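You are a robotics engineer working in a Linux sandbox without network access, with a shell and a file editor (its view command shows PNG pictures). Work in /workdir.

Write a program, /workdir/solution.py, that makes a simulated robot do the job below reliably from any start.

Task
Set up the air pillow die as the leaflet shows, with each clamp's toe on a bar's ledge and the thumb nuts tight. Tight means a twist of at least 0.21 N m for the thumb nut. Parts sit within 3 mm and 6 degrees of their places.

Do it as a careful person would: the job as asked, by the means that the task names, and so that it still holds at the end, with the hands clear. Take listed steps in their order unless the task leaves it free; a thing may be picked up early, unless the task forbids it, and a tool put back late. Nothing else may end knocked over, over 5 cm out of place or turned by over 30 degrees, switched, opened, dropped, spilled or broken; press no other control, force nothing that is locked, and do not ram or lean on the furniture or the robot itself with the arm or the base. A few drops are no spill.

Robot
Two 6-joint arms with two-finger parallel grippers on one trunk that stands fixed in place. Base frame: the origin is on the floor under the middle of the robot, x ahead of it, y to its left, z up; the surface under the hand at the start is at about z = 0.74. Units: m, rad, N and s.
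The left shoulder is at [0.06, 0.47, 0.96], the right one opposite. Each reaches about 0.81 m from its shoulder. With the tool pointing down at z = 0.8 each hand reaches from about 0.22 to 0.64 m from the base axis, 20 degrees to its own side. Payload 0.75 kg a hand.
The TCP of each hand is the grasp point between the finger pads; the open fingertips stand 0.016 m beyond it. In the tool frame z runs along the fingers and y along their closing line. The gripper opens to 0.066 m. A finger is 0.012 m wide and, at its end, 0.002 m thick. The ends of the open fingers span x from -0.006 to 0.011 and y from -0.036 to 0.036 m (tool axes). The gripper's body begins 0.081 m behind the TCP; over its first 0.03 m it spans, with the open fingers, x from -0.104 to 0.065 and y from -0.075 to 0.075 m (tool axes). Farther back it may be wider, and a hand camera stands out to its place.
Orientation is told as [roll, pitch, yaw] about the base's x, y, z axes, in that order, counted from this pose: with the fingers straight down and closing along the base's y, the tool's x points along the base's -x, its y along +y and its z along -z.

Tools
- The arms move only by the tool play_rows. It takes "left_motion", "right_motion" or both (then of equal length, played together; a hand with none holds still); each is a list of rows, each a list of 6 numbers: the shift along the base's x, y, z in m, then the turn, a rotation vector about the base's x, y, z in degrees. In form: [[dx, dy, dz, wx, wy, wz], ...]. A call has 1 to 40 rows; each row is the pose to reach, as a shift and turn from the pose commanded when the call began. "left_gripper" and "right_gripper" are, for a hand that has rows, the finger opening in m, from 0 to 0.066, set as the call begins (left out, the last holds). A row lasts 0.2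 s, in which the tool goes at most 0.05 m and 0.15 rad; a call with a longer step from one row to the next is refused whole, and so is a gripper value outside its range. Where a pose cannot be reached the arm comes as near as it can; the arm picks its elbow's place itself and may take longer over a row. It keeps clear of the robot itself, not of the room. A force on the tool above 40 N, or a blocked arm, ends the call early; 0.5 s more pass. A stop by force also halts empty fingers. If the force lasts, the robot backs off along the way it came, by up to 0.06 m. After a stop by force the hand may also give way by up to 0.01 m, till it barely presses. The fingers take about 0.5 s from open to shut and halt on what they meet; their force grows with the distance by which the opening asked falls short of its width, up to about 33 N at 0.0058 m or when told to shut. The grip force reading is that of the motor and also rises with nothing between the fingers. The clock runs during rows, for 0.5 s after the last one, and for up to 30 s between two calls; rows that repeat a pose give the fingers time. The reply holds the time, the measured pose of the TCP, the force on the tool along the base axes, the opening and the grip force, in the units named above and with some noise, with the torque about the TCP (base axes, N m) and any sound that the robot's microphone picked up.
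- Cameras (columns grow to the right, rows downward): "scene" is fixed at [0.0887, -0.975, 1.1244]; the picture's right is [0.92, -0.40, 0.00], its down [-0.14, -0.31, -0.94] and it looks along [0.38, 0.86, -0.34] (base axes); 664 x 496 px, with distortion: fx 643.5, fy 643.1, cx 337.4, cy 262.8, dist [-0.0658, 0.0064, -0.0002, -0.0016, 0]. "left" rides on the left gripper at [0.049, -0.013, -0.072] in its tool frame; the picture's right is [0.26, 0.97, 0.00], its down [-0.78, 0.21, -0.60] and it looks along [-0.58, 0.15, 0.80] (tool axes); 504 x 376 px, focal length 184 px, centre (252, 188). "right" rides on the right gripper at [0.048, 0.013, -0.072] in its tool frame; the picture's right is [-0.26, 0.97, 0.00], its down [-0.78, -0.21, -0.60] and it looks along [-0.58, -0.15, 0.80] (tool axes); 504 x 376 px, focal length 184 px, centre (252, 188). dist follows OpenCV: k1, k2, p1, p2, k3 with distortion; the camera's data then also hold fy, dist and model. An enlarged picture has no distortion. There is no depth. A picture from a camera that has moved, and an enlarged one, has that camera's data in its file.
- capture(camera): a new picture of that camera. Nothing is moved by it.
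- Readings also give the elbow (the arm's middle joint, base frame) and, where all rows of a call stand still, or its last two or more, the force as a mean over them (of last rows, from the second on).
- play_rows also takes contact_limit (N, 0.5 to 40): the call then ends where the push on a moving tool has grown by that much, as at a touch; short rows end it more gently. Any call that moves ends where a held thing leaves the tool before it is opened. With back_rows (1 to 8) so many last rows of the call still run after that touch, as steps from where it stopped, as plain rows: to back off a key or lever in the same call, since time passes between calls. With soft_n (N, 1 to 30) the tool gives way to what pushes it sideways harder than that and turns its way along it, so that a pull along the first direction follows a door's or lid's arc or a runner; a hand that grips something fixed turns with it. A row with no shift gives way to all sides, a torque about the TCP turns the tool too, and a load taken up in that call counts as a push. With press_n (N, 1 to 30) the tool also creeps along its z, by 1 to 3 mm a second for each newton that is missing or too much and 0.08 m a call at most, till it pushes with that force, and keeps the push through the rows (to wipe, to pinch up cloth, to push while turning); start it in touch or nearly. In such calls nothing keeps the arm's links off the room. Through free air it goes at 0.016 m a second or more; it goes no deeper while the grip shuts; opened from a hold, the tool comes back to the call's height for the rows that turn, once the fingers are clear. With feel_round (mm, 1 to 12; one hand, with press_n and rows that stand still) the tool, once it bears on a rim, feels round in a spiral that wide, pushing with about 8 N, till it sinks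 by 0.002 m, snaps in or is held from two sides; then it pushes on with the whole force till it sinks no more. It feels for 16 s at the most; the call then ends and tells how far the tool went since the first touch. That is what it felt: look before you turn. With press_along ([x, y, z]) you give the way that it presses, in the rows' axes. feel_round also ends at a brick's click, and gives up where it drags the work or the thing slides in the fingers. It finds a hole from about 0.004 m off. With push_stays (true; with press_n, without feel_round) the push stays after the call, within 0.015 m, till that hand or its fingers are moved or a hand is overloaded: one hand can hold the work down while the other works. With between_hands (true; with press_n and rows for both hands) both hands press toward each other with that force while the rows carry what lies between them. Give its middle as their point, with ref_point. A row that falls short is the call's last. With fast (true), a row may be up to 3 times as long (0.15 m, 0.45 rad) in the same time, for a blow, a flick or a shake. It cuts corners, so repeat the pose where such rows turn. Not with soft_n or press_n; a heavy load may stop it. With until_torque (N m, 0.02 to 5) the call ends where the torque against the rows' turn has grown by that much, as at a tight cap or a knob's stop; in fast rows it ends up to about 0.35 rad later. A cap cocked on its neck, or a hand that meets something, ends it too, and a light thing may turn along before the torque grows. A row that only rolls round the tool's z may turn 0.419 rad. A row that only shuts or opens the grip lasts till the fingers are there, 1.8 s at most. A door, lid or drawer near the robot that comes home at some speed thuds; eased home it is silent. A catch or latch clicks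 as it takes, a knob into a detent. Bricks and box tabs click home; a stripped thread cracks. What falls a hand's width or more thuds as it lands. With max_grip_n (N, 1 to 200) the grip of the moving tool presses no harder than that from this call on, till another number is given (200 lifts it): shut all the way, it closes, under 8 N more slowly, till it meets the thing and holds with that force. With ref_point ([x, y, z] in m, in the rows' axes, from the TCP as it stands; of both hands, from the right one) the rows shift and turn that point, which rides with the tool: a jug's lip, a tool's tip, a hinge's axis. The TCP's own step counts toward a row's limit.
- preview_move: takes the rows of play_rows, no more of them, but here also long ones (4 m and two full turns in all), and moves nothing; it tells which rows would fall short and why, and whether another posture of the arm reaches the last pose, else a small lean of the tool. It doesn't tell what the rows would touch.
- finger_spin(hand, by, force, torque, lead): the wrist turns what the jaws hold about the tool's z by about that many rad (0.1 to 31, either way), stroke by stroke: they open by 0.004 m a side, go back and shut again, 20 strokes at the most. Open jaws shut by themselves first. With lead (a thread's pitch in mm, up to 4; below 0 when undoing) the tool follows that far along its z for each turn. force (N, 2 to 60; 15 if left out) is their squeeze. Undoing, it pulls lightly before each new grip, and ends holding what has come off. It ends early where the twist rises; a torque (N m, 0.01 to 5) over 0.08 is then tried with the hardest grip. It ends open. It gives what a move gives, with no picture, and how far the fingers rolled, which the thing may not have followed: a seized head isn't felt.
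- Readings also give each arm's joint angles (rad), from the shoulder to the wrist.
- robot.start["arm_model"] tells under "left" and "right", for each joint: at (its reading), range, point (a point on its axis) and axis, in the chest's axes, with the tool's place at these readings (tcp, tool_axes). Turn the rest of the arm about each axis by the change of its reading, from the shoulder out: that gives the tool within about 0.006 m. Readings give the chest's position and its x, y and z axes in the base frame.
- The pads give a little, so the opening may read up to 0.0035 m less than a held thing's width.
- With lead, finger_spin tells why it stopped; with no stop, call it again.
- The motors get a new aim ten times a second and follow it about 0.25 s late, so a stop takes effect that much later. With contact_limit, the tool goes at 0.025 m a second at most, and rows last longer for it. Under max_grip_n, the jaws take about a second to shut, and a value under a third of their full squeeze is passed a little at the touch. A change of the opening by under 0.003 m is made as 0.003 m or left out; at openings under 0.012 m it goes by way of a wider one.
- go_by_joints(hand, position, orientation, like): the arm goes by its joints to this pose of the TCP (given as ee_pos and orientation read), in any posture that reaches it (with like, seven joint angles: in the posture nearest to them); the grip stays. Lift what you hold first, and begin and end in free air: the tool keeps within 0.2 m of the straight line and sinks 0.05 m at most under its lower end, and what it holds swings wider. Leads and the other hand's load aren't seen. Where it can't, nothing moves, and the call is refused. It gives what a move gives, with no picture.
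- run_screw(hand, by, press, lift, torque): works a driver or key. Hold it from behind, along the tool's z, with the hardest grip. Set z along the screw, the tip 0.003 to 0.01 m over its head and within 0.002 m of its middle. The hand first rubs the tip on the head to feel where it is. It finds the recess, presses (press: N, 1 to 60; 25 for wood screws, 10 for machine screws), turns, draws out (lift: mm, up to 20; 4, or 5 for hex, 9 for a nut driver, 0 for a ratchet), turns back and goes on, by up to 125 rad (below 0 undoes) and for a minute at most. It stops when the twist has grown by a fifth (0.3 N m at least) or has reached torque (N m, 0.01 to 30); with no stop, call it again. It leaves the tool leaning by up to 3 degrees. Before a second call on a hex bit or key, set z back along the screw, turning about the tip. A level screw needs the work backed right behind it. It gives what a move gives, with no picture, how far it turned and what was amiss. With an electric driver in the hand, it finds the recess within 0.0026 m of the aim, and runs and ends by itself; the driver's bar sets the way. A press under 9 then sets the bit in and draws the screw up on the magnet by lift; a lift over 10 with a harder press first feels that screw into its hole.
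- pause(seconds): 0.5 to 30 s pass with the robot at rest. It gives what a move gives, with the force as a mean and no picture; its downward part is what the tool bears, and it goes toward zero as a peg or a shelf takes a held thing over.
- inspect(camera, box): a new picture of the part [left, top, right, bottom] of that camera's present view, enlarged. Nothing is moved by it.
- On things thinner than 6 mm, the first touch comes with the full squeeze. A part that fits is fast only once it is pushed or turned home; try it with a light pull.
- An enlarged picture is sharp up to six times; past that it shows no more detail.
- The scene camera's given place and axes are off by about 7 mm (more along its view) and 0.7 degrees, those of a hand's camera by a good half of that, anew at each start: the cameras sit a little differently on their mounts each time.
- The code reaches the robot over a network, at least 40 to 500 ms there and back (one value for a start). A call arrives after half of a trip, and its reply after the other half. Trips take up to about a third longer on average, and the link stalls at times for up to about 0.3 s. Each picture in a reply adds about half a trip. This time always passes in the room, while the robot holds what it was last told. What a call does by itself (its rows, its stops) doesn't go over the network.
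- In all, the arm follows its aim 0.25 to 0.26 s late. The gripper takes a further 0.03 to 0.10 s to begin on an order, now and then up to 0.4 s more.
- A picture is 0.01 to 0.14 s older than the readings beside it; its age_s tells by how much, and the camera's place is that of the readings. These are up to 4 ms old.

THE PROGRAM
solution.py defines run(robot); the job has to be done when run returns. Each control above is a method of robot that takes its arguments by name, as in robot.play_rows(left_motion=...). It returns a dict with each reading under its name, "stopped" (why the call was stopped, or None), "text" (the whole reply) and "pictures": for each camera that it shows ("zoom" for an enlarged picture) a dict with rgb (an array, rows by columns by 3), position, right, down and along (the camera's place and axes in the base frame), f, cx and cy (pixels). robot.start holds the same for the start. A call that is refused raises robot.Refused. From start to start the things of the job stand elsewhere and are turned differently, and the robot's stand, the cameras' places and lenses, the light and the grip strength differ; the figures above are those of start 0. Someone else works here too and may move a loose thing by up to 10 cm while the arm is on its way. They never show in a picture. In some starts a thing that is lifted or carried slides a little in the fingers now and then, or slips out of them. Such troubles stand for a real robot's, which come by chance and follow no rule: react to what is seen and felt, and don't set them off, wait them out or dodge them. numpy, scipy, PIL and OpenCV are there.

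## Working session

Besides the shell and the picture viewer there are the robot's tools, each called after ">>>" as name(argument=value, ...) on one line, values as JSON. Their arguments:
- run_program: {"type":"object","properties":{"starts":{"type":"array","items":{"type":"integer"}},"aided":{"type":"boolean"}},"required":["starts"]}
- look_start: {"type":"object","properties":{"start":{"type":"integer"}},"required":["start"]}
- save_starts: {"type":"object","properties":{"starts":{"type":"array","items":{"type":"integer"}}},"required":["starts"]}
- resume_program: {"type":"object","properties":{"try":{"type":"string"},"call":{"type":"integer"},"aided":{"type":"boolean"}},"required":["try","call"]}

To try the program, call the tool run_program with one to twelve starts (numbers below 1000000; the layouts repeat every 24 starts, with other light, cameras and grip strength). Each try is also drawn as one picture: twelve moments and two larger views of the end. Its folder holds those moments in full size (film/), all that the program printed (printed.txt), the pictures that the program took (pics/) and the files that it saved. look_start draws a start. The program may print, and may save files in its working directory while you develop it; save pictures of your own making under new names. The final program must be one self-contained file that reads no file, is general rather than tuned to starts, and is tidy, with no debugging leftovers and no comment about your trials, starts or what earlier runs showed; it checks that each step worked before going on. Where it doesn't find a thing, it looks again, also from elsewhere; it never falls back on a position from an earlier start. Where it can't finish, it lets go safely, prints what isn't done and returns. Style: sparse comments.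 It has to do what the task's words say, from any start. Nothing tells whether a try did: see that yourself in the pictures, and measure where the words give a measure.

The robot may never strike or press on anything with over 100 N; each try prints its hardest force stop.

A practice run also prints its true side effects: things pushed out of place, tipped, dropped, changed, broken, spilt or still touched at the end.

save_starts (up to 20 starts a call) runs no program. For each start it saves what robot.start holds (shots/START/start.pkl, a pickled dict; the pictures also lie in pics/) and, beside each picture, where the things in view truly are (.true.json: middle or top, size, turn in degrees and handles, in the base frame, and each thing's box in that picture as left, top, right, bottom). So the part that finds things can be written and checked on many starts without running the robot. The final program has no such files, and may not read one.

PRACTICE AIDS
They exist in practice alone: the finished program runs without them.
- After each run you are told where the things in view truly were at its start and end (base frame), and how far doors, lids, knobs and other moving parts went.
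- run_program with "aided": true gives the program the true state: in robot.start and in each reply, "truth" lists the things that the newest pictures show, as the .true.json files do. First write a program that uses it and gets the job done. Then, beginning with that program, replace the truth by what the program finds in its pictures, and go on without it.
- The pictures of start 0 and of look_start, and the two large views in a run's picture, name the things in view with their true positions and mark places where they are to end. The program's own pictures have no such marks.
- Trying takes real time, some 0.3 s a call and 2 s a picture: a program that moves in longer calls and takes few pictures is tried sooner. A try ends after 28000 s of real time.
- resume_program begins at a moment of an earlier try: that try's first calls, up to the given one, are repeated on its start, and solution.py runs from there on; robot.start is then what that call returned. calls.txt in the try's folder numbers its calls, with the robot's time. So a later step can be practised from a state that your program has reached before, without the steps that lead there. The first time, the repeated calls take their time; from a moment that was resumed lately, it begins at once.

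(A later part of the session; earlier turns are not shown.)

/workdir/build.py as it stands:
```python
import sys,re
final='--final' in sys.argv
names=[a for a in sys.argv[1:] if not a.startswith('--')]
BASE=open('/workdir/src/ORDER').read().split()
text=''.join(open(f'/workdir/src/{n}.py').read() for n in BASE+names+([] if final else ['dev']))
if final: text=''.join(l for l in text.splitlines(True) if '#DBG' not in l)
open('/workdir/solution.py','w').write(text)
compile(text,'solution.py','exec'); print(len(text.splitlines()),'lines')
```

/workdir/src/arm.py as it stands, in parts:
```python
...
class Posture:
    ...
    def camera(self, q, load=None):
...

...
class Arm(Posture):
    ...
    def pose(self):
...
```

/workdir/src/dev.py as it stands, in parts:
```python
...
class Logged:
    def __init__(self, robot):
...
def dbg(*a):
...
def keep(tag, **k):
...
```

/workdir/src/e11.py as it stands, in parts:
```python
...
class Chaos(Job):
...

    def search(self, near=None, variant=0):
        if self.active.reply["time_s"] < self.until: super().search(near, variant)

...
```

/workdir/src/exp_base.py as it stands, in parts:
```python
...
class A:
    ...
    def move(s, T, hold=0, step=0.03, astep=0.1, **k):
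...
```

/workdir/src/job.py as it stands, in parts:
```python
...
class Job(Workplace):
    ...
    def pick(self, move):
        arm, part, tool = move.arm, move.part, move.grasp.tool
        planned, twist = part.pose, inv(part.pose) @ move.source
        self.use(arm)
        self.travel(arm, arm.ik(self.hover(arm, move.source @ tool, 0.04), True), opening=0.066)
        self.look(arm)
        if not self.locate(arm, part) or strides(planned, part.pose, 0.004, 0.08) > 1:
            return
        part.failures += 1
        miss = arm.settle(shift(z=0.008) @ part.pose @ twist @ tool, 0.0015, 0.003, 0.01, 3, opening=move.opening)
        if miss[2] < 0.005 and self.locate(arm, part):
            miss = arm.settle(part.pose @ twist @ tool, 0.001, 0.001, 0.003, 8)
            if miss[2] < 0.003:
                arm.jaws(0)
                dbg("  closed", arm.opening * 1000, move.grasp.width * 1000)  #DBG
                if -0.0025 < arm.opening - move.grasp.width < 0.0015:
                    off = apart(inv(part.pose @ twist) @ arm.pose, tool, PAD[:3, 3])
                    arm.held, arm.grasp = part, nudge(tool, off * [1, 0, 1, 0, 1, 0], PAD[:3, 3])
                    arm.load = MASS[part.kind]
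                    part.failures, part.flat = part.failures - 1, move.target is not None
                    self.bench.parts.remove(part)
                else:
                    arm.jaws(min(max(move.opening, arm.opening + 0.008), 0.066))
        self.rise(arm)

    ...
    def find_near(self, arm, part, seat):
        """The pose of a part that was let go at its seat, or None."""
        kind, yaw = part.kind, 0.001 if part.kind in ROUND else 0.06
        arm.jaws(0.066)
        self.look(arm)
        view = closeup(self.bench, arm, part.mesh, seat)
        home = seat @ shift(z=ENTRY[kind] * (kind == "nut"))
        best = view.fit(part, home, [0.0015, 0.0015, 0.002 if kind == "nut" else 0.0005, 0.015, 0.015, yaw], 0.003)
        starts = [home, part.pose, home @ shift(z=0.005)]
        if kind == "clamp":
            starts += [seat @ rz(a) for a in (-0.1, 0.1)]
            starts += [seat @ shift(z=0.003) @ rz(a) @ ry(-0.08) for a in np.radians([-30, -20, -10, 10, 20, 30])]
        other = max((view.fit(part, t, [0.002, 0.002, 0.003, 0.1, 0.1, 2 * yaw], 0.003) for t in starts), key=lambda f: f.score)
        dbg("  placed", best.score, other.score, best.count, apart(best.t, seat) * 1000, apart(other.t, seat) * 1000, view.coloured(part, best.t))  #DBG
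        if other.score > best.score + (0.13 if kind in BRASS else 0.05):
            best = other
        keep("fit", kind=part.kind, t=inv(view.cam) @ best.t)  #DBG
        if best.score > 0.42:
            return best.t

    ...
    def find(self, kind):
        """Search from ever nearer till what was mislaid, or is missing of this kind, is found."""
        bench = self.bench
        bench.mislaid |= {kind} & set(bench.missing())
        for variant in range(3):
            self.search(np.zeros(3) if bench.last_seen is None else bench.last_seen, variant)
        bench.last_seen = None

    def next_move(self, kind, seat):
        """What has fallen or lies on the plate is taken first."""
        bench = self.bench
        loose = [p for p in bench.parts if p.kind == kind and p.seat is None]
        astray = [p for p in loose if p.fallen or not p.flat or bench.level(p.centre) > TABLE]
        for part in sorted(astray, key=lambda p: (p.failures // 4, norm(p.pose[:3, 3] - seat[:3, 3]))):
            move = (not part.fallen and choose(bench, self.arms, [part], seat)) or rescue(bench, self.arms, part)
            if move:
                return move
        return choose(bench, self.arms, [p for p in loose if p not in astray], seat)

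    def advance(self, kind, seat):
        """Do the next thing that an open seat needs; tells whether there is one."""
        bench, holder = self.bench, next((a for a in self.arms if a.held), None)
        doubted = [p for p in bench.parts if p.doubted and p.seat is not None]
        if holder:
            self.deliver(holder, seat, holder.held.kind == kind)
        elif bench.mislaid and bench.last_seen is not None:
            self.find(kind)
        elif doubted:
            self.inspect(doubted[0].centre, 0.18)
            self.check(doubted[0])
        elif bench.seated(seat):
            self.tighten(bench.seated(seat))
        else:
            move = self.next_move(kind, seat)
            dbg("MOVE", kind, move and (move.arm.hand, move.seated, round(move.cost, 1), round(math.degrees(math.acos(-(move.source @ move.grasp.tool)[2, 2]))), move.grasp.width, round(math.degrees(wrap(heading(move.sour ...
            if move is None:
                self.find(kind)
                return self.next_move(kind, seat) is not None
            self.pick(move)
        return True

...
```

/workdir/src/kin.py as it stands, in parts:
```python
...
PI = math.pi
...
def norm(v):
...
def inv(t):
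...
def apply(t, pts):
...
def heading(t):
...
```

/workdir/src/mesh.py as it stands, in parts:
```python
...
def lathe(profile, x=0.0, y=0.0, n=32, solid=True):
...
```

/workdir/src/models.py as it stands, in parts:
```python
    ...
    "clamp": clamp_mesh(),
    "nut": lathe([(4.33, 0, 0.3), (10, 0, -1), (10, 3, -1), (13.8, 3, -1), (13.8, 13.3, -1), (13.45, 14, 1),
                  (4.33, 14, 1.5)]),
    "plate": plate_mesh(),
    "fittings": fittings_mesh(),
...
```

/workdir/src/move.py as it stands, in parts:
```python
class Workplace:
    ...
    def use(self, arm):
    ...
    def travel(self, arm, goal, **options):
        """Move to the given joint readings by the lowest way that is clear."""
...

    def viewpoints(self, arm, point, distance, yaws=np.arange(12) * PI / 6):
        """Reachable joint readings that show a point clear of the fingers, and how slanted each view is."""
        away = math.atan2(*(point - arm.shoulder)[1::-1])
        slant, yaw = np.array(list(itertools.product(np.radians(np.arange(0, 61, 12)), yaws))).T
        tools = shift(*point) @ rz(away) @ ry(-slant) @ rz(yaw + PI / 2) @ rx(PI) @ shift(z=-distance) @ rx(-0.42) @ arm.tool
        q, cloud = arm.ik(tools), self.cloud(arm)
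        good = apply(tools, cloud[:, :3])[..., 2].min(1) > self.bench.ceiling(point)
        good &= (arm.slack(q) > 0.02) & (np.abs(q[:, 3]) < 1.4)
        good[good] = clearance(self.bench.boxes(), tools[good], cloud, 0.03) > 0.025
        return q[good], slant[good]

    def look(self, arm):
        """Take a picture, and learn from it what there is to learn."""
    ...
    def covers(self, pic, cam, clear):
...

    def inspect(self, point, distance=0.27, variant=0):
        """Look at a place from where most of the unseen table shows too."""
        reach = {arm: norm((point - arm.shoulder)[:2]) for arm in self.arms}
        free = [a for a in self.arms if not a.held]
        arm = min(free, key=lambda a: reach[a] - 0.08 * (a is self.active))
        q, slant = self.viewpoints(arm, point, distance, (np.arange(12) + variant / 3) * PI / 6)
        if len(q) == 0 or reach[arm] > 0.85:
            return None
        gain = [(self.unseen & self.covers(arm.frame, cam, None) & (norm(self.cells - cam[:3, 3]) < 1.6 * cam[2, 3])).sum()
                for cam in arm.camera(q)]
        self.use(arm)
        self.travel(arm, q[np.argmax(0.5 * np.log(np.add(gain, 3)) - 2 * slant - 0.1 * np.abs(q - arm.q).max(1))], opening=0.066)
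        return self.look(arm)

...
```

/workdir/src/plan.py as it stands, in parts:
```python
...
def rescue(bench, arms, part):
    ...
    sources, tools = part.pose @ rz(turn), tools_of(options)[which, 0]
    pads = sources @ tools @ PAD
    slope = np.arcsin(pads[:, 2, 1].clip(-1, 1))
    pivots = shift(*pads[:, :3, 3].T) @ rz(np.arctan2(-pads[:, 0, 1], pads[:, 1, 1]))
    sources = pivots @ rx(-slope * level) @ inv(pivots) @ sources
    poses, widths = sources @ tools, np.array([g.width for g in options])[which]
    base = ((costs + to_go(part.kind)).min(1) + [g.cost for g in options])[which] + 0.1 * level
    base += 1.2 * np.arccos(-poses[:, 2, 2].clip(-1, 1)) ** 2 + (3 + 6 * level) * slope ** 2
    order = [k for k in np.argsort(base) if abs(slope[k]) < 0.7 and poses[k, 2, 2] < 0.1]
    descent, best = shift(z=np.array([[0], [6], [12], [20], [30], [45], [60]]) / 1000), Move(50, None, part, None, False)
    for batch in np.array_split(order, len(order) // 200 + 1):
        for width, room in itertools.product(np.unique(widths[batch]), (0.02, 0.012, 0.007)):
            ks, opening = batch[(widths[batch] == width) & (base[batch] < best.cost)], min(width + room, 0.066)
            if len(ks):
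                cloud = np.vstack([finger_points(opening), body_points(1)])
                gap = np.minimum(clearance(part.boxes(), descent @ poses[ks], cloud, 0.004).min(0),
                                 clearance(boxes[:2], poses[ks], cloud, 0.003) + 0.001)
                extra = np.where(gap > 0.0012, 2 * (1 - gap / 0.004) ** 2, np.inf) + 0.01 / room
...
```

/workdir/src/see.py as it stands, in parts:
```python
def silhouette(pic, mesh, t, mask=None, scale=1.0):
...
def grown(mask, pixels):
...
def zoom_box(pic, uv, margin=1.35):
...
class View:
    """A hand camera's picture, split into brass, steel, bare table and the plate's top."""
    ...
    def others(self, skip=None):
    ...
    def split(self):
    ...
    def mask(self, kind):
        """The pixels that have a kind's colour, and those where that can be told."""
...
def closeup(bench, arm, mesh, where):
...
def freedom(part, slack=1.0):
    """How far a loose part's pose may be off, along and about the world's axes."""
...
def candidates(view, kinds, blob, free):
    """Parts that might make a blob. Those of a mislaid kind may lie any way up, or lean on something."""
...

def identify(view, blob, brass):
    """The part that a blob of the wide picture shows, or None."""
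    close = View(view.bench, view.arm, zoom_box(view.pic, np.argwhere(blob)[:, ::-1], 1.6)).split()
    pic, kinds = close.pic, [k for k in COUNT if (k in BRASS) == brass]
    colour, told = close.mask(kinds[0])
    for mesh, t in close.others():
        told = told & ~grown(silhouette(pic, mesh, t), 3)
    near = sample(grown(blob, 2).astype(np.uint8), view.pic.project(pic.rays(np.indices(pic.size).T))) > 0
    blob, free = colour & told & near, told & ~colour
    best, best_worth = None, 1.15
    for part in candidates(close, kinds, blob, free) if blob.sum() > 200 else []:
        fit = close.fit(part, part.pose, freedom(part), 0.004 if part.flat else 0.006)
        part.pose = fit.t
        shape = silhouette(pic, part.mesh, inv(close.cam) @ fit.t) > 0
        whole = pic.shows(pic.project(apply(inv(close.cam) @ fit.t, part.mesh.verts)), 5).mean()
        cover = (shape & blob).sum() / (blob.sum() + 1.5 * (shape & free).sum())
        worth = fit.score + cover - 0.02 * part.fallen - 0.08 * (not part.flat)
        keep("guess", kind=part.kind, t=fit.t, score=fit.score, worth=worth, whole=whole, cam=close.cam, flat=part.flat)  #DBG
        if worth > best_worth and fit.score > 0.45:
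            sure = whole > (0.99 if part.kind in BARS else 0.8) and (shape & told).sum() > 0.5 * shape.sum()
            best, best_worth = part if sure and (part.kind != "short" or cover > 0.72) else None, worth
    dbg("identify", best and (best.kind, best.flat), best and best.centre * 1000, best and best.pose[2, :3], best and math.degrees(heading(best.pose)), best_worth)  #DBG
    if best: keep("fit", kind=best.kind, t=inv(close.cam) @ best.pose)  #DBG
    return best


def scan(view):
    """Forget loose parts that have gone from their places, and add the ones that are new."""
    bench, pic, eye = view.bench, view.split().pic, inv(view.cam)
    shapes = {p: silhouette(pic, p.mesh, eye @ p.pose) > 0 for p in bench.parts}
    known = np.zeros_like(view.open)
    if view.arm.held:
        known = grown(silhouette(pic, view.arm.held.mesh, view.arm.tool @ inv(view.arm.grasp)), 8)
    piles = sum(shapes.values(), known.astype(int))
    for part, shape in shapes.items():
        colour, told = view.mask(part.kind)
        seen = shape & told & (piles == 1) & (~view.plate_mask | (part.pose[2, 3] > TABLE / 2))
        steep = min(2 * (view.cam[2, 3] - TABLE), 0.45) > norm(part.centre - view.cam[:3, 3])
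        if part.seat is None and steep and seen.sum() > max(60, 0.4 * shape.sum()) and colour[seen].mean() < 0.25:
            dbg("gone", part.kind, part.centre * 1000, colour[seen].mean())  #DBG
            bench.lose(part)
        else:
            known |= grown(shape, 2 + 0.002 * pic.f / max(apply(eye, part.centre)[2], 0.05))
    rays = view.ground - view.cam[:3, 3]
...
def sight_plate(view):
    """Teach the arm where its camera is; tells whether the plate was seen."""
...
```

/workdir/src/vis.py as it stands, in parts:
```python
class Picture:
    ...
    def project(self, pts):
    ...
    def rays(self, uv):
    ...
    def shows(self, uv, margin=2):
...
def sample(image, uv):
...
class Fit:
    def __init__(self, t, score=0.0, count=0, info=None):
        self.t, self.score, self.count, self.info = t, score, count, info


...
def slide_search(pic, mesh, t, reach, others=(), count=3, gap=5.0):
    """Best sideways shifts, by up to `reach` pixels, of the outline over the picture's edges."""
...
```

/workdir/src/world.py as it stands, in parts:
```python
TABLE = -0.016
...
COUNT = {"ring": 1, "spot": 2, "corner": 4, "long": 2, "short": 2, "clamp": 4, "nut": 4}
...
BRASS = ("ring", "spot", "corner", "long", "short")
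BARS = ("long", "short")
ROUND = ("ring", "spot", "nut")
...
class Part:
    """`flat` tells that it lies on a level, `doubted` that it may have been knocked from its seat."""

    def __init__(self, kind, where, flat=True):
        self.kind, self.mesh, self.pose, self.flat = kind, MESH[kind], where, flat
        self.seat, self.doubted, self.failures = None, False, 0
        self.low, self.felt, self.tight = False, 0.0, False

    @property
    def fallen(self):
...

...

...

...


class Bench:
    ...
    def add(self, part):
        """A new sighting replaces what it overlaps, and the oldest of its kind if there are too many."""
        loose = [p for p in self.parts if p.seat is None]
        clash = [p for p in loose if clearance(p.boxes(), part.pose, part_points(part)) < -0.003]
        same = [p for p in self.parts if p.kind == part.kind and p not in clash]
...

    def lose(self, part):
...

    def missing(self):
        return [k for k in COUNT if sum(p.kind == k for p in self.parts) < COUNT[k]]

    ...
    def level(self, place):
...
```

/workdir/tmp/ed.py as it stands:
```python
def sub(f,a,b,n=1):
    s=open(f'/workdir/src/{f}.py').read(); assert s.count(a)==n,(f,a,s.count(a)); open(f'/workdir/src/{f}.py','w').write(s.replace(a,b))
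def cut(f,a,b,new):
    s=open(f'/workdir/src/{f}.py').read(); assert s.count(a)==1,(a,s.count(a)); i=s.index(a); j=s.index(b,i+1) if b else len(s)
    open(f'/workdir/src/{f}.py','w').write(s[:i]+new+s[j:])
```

View /workdir/tmp/a.png

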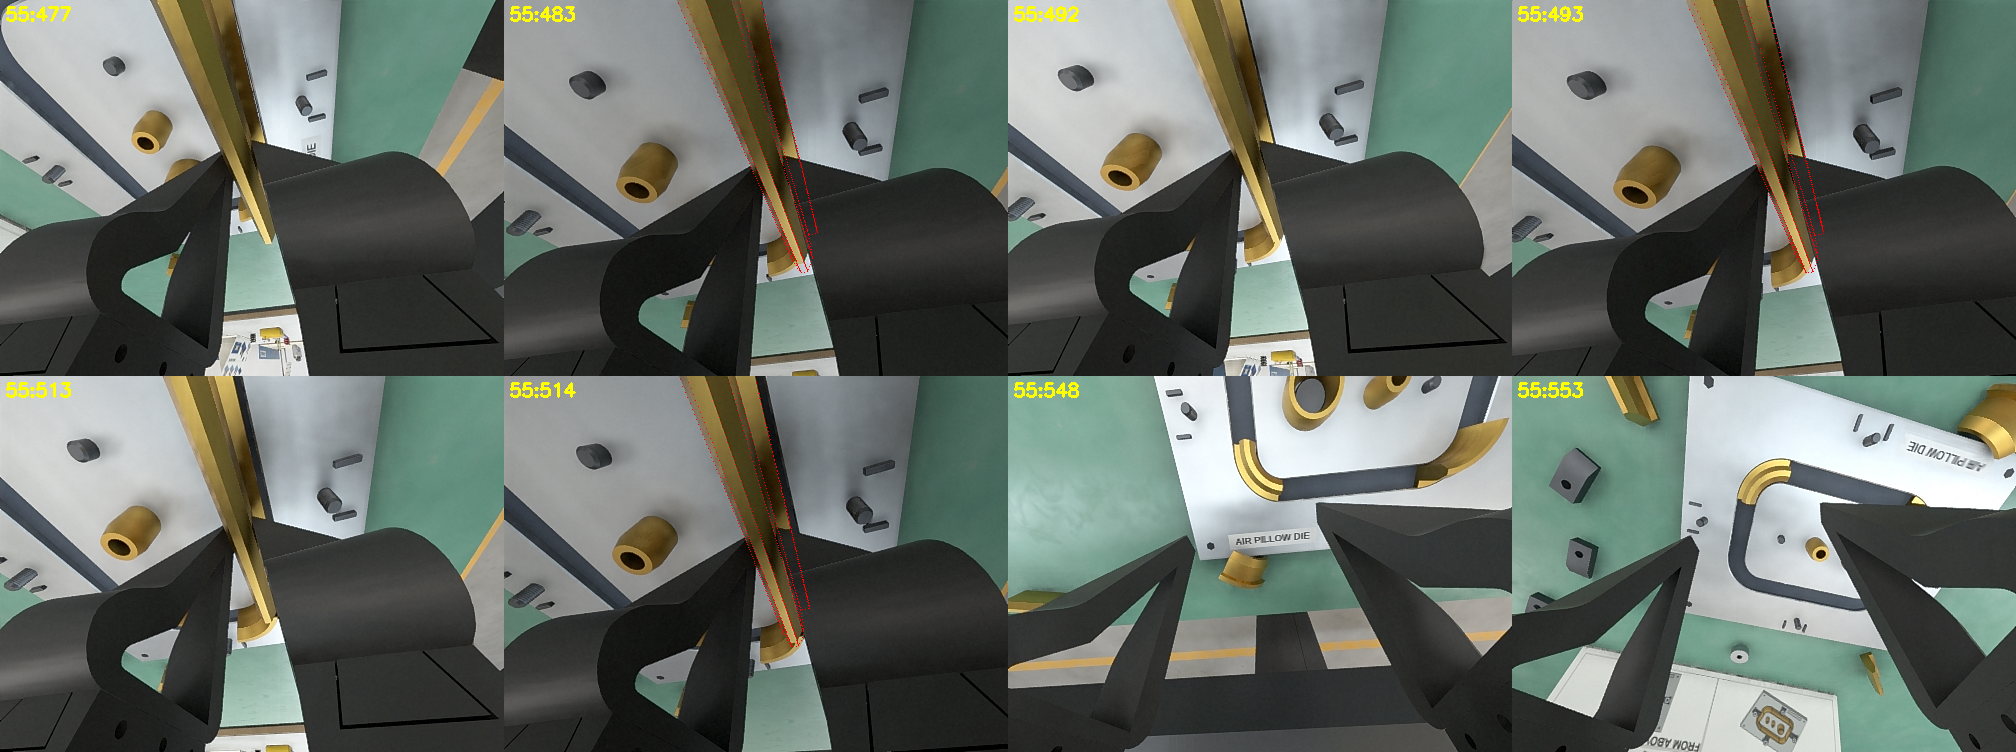

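```bash
cd /workdir && cat > tmp/t1.py <<'E'
exec(open('/workdir/tmp/ed.py').read())
cut('models','    "nut": lathe(','    "plate":','''    "nut": lathe([(4.33, 0.8, 1), (5.15, 0, 0.7), (9, 0, 0.7), (9, 3, 0.4), (13.4, 3, 1), (13.8, 3.7, -1),
                  (13.8, 13.3, -1), (13.45, 14, 1), (4.33, 14, 1.5)]),
''')
sub('world','''    """`flat` tells that it lies on a level, `doubted` that it may have been knocked from its seat."""
''','''    """`flat`: it lies on a level. `doubted`: it may have been knocked from its seat. `rivals`: ways it may lie."""
''')
sub('world',"self.seat, self.doubted, self.failures = None, False, 0","self.seat, self.doubted, self.rivals, self.failures = None, False, [], 0")
sub('world',"    def missing(self):",'''    def loose(self):
        return [p for p in self.parts if p.seat is None]

    def missing(self):''')
sub('world',"        loose = [p for p in self.parts if p.seat is None]\n        clash","        loose = self.loose()\n        clash")
cut('see',"def identify(view, blob, brass):","def scan(view):",'''def alike(a, b):
    axes = [2] if a.kind in ROUND else [0, 2]
    return a.flat == b.flat and norm(a.centre - b.centre) < 0.004 and np.abs(a.pose - b.pose)[:3, axes].max() < 0.15


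def identify(view, blob, brass):
    """The part that a blob of the wide picture shows, or None."""
    bench, found = view.bench, []
    close = View(bench, view.arm, zoom_box(view.pic, np.argwhere(blob)[:, ::-1], 1.6)).split()
    pic, about = close.pic, bench.missing() + [p.kind for p in bench.loose()]
    colour, told = close.mask("ring" if brass else "nut")
    for mesh, t in close.others():
        told = told & ~grown(silhouette(pic, mesh, t), 3)
    near = sample(grown(blob, 2).astype(np.uint8), view.pic.project(pic.rays(np.indices(pic.size).T))) > 0
    blob, free = colour & told & near, told & ~colour
    kinds = [k for k in COUNT if (k in BRASS) == brass and k in about and blob.sum() > 200]
    for part in candidates(close, kinds, blob, free):
        fit = close.fit(part, part.pose, freedom(part), 0.004 if part.flat else 0.006)
        part.pose = fit.t
        shape = silhouette(pic, part.mesh, inv(close.cam) @ fit.t) > 0
        whole = pic.shows(pic.project(apply(inv(close.cam) @ fit.t, part.mesh.verts)), 5).mean()
        cover = (shape & blob).sum() / (blob.sum() + 1.5 * (shape & free).sum())
        sure = whole > (0.99 if part.kind in BARS else 0.8) and (shape & told).sum() > 0.5 * shape.sum()
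        worth = fit.score + cover - 0.08 * (not part.flat) - 0.05 * (part.kind not in bench.missing())
        keep("guess", kind=part.kind, t=fit.t, score=fit.score, worth=worth, whole=whole, cam=close.cam, flat=part.flat)  #DBG
        found.append((worth, sure and fit.score > 0.45 and (part.kind != "short" or cover > 0.72), part))
    found.sort(key=lambda f: -f[0])
    worth, sure, best = found[0] if found else (0, False, None)
    dbg("identify", sure and worth > 1.15 and (best.kind, best.flat), best and best.centre * 1000, best and best.pose[2, :3], best and math.degrees(heading(best.pose)), worth)  #DBG
    if best: keep("fit", kind=best.kind, t=inv(close.cam) @ best.pose)  #DBG
    if sure and worth > 1.15:
        rivals = []
        for part in (p for w, _, p in found if p.kind == best.kind in bench.mislaid and w > worth - 0.45):
            rivals += [part] * (not any(alike(part, other) for other in rivals))
        best.rivals = [(p.pose, p.flat) for p in rivals[:12]]
        return best


''')
sub('see','''        colour, told = view.mask(part.kind)
        seen = shape & told & (piles == 1) & (~view.plate_mask | (part.pose[2, 3] > TABLE / 2))
''','''        colour, told = view.mask(part.kind)
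        seen = shape & told & (piles == 1) & (~view.plate_mask | (part.kind in BRASS and bench.level(part.centre) > TABLE))
''')
sub('vis',"""    def __init__(self, t, score=0.0, count=0, info=None):
        self.t, self.score, self.count, self.info = t, score, count, info
""","""    def __init__(self, t, score=0.0, count=0, info=None):
        self.t, self.score, self.count, self.info = t, score, count, info
""")
sub('move',"def viewpoints(self, arm, point, distance, yaws=np.arange(12) * PI / 6):","def viewpoints(self, arm, point, distance, yaws=np.arange(12) * PI / 6, swing=0.0):")
sub('move',"away = math.atan2(*(point - arm.shoulder)[1::-1])\n","away = math.atan2(*(point - arm.shoulder)[1::-1]) + swing\n")
cut('move',"    def inspect(self, point","    def search(self",'''    def nearest(self, point):
        return min((a for a in self.arms if not a.held), key=lambda a: norm((point - a.shoulder)[:2]) - 0.08 * (a is self.active))

    def inspect(self, point, distance=0.27, variant=0):
        """Look at a place from where most of the unseen table shows too."""
        arm = self.nearest(point)
        q, slant = self.viewpoints(arm, point, distance, (np.arange(12) + variant / 3) * PI / 6)
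        if len(q) == 0 or norm((point - arm.shoulder)[:2]) > 0.85:
            return None
        gain = [(self.unseen & self.covers(arm.frame, cam, None) & (norm(self.cells - cam[:3, 3]) < 1.6 * cam[2, 3])).sum()
                for cam in arm.camera(q)]
        self.use(arm)
        self.travel(arm, q[np.argmax(0.5 * np.log(np.add(gain, 3)) - 2 * slant - 0.1 * np.abs(q - arm.q).max(1))], opening=0.066)
        return self.look(arm)

    def size_up(self, part):
        """Tell from several sides which way up a part lies that has been found again."""
        place, rivals, results = part.centre, part.rivals, []
        arm = self.nearest(place)
        for swing in (-1.1, 0, 1.1):
            q, slant = self.viewpoints(arm, place, 0.12 + 1.5 * part.mesh.radius, swing=swing)
            if len(q):
                self.use(arm)
                self.travel(arm, q[np.argmin(np.abs(slant - 0.63) + 0.05 * np.abs(q - arm.q).max(1))], opening=0.066)
                sight_plate(View(self.bench, arm))
                view, fits = closeup(self.bench, arm, part.mesh, part.pose), []
                for part.pose, part.flat in rivals:
                    fits.append(view.fit(part, part.pose, freedom(part, 0.6)))
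                rivals = [(fit.t, flat) for fit, (_, flat) in zip(fits, rivals)]
                results.append([(fit.count * (fit.score - 0.35 + 0.04 * flat), fit.score) for fit, (_, flat) in zip(fits, rivals)])
                evidence, score = np.mean(results, 0).T
                part.pose, part.flat = rivals[evidence.argmax()]
                keep("fit", kind=part.kind, t=inv(view.cam) @ part.pose)  #DBG
        part.rivals = []
        if results: dbg("sized", part.kind, part.flat, part.centre * 1000, part.pose[2, :3], evidence.argmax(), score[evidence.argmax()], [(round(evidence[k]), int(rivals[k][1]), np.round(rivals[k][0][2, :3], 1).tolist()) for k in np.argsort(-evidence)[:4]])  #DBG
        if results and score[evidence.argmax()] < 0.42:
            self.bench.lose(part)

''')
sub('plan',"    order = [k for k in np.argsort(base) if abs(slope[k]) < 0.7 and poses[k, 2, 2] < 0.1]\n","""    base += min(part.failures, 4) * np.random.default_rng(part.failures).random(len(base))
    order = np.argsort(base)
    order = order[(np.abs(slope[order]) < 0.9) & (poses[order, 2, 2] < 0.1)]
""")
sub('job',"if -0.0025 < arm.opening - move.grasp.width < 0.0015:","if abs(arm.opening - move.grasp.width + 0.0005) < (0.0045 if move.target is None else 0.002):")
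sub('job','''        other = max((view.fit(part, t, [0.002, 0.002, 0.003, 0.1, 0.1, 2 * yaw]''','''        if best.score < 0.42:
            beside = slide_search(view.pic, part.mesh, inv(view.cam) @ home, view.pic.f / 10, view.others(part))
            starts += [view.cam @ t for _, t in beside]
        other = max((view.fit(part, t, [0.002, 0.002, 0.003, 0.1, 0.1, 2 * yaw]''')
cut('job',"        for variant in range(3):\n            self.search(","    def next_move",'''        place = np.zeros(3) if bench.last_seen is None else bench.last_seen
        for variant in range(3):
            for part in bench.loose() if bench.mislaid and variant == 2 else []:
                if norm(part.centre - place) < 0.12:
                    bench.lose(part)
            self.search(place, variant)
        bench.last_seen = None

''')
sub('job',"loose = [p for p in bench.parts if p.kind == kind and p.seat is None]","loose = [p for p in bench.loose() if p.kind == kind]")
sub('job','''        elif doubted:
''','''        elif unsure:
            self.size_up(unsure[0])
        elif doubted:
''')
sub('job','''        if holder:
            self.deliver''','''        unsure = [p for p in bench.parts if p.rivals]
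        if holder:
            self.deliver''')
sub('job',"                return self.next_move(kind, seat) is not None\n","                return any(p.rivals for p in bench.parts) or self.next_move(kind, seat) is not None\n")
E
python tmp/t1.py && python build.py job e11 && grep -n "identify" tmp/epi.py
```

```text
2271 lines
12:        if w[1]=='identify' and w[2]=='None': l=w[0]+'idNone'
```

```bash
cd /workdir; ls; ls src; wc -l src/*.py | grep -v state; cat build.py; cat src/dev.py; cat src/e11.py
```

```text
build.py
old
pics
runs
shots
solution.py
src
start0
tmp
ORDER
arm.py
dev.py
e0.py
e1.py
e10.py
e11.py
e2.py
e3.py
e4.py
e5.py
e6.py
e7.py
e8.py
e9.py
exp_base.py
job.py
kin.py
mesh.py
models.py
move.py
nojob.py
plan.py
see.py
state.py
vis.py
world.py
   233 src/arm.py
    62 src/dev.py
    18 src/e0.py
    19 src/e1.py
    34 src/e10.py
    58 src/e11.py
    52 src/e2.py
    35 src/e3.py
    13 src/e4.py
     7 src/e5.py
    84 src/e6.py
    85 src/e7.py
    92 src/e8.py
    71 src/e9.py
    42 src/exp_base.py
   433 src/job.py
   135 src/kin.py
    64 src/mesh.py
    78 src/models.py
   192 src/move.py
     0 src/nojob.py
   340 src/plan.py
   284 src/see.py
   206 src/vis.py
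   186 src/world.py
  2832 total
import sys,re
final='--final' in sys.argv
names=[a for a in sys.argv[1:] if not a.startswith('--')]
BASE=open('/workdir/src/ORDER').read().split()
text=''.join(open(f'/workdir/src/{n}.py').read() for n in BASE+names+([] if final else ['dev']))
if final: text=''.join(l for l in text.splitlines(True) if '#DBG' not in l)
open('/workdir/solution.py','w').write(text)
compile(text,'solution.py','exec'); print(len(text.splitlines()),'lines')


import pickle as _pk, time as _time, traceback as _tb
LOG = []
CAP = globals().get('CAP', 5000)


class Logged:
    def __init__(self, robot):
        self._r, self.Refused = robot, robot.Refused
        self.start = robot.start
        LOG.append(('start', {}, self._slim(robot.start, True)))

    def _slim(self, r, keep=False):
        r = dict(r)
        if r.get('pictures') and not keep:
            r['pictures'] = {k: {**p, 'rgb': cv2.imencode('.png', p['rgb'], [16, 1])[1]} for k, p in r['pictures'].items()}
        return r

    def __getattr__(self, name):
        def call(**k):
            try:
                r = getattr(self._r, name)(**k)
            except self.Refused as e:
                LOG.append((name, k, str(e)))
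                raise
            LOG.append((name, k, self._slim(r)))
            if r.get('time_s', 0) > CAP: raise TimeoutError
            return r
        return call


NOTES = []


TEXT = []


def dbg(*a):
    TEXT.append(' '.join(['[%d]' % (len(LOG) - 1)] + [str(np.round(x, 2)) if isinstance(x, (np.ndarray, float)) else str(x) for x in a]))


def keep(tag, **k):
    NOTES.append(dict(tag=tag, call=len(LOG) - 1, **{n: dict(vars(v)) if isinstance(v, Fit) else v for n, v in k.items()}))


_run = run


def run(robot):
    np.set_printoptions(precision=2, suppress=True, linewidth=200)
    t0 = _time.time()
    try:
        _run(Logged(robot))
    except Exception:
        print(_tb.format_exc()[-900:]); dbg(_tb.format_exc())
    finally:
        print('calls', len(LOG), 'real', round(_time.time() - t0), 'cpu', round(_time.process_time()))
        if type(robot).__name__ != 'Replay':
            open('dbg.txt', 'w').write('\n'.join(TEXT) + '\n')
            _pk.dump(LOG, open('log.pkl', 'wb'))
            _pk.dump(NOTES, open('notes.pkl', 'wb'))


CAP = 2600
PICKED = [("ring", 0), ("spot", 0), ("corner", 2), ("corner", 3), ("long", 1), ("short", 0), ("clamp", 2), ("clamp", 1), ("nut", 2), ("nut", 1)]


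class Chaos(Job):
    def deliver(self, arm, seat, may_seat=True):
        if self.due:
            self.due, rng, kind = False, self.rng, arm.held.kind
            self.rise(arm)
            boxes, cloud = self.bench.boxes(), self.cloud(arm)
            for _ in range(200):
                place = rng.uniform([-.13, -.17], [.1, .17]) if rng.random() < .6 else arm.pose[:2, 3] * rng.uniform(.5, 1) + rng.normal(0, .02, 2)
                t = shift(*place, 0) @ shift(*-arm.pose[:2, 3], 0) @ arm.pose @ ry(rng.uniform(-.8, .8)) @ rx(rng.uniform(-.5, .5) * (kind in BARS))
                t = self.hover(arm, shift(z=-.1) @ t)
                if arm.slack(arm.ik(t)) > .05 and clearance(boxes, t, cloud) > .008 and t[2, 2] < -.55 and place[0] > -.17:
                    self.travel(arm, arm.ik(t))
                    break
            dbg("CHAOS", kind, (arm.pose @ inv(arm.grasp))[:3, 3] * 1000, (arm.pose @ inv(arm.grasp))[2, :3])
            arm.jaws(.06)
            arm.jaws(0)
        super().deliver(arm, seat, may_seat)

    def open_seats(self):
        return [] if self.bench.seated(self.now[1]) or self.active.reply["time_s"] > self.until else [self.now]

    def search(self, near=None, variant=0):
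        if self.active.reply["time_s"] < self.until: super().search(near, variant)

    def inspect(self, *a):
        if self.active.reply["time_s"] < self.until: return super().inspect(*a)


def run(robot):
    job = Chaos(robot)
    job.rng, job.until = np.random.default_rng(int(abs(robot.start["left_ee_pos"][0]) * 1e6)), 1e9
    job.begin()
    job.search()
    job.search = lambda near=None, variant=0: near is None or Chaos.search(job, near, variant)
    out = []
    for kind, i in PICKED:
        t0 = job.active.reply["time_s"]
        job.now, job.due, job.until = (kind, SEATS[kind][i]), True, t0 + 300
        try: job.work()
        except TimeoutError: break
        except Exception: dbg(_tb.format_exc()); print(_tb.format_exc()[-300:])
        ok = bool(job.bench.seated(SEATS[kind][i]))
        out.append("%s %s %.0f" % (kind, "ok" if ok else "FAIL", job.active.reply["time_s"] - t0))
        dbg("RESULT", out[-1])
        job.due = False
        try:
            job.recover()
            if job.active.held: job.deliver(job.active, SEATS[kind][i], False)
        except TimeoutError: break
        except Exception: dbg(_tb.format_exc())
        job.bench.mislaid, job.bench.last_seen = set(), None
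    print("; ".join(out))
```

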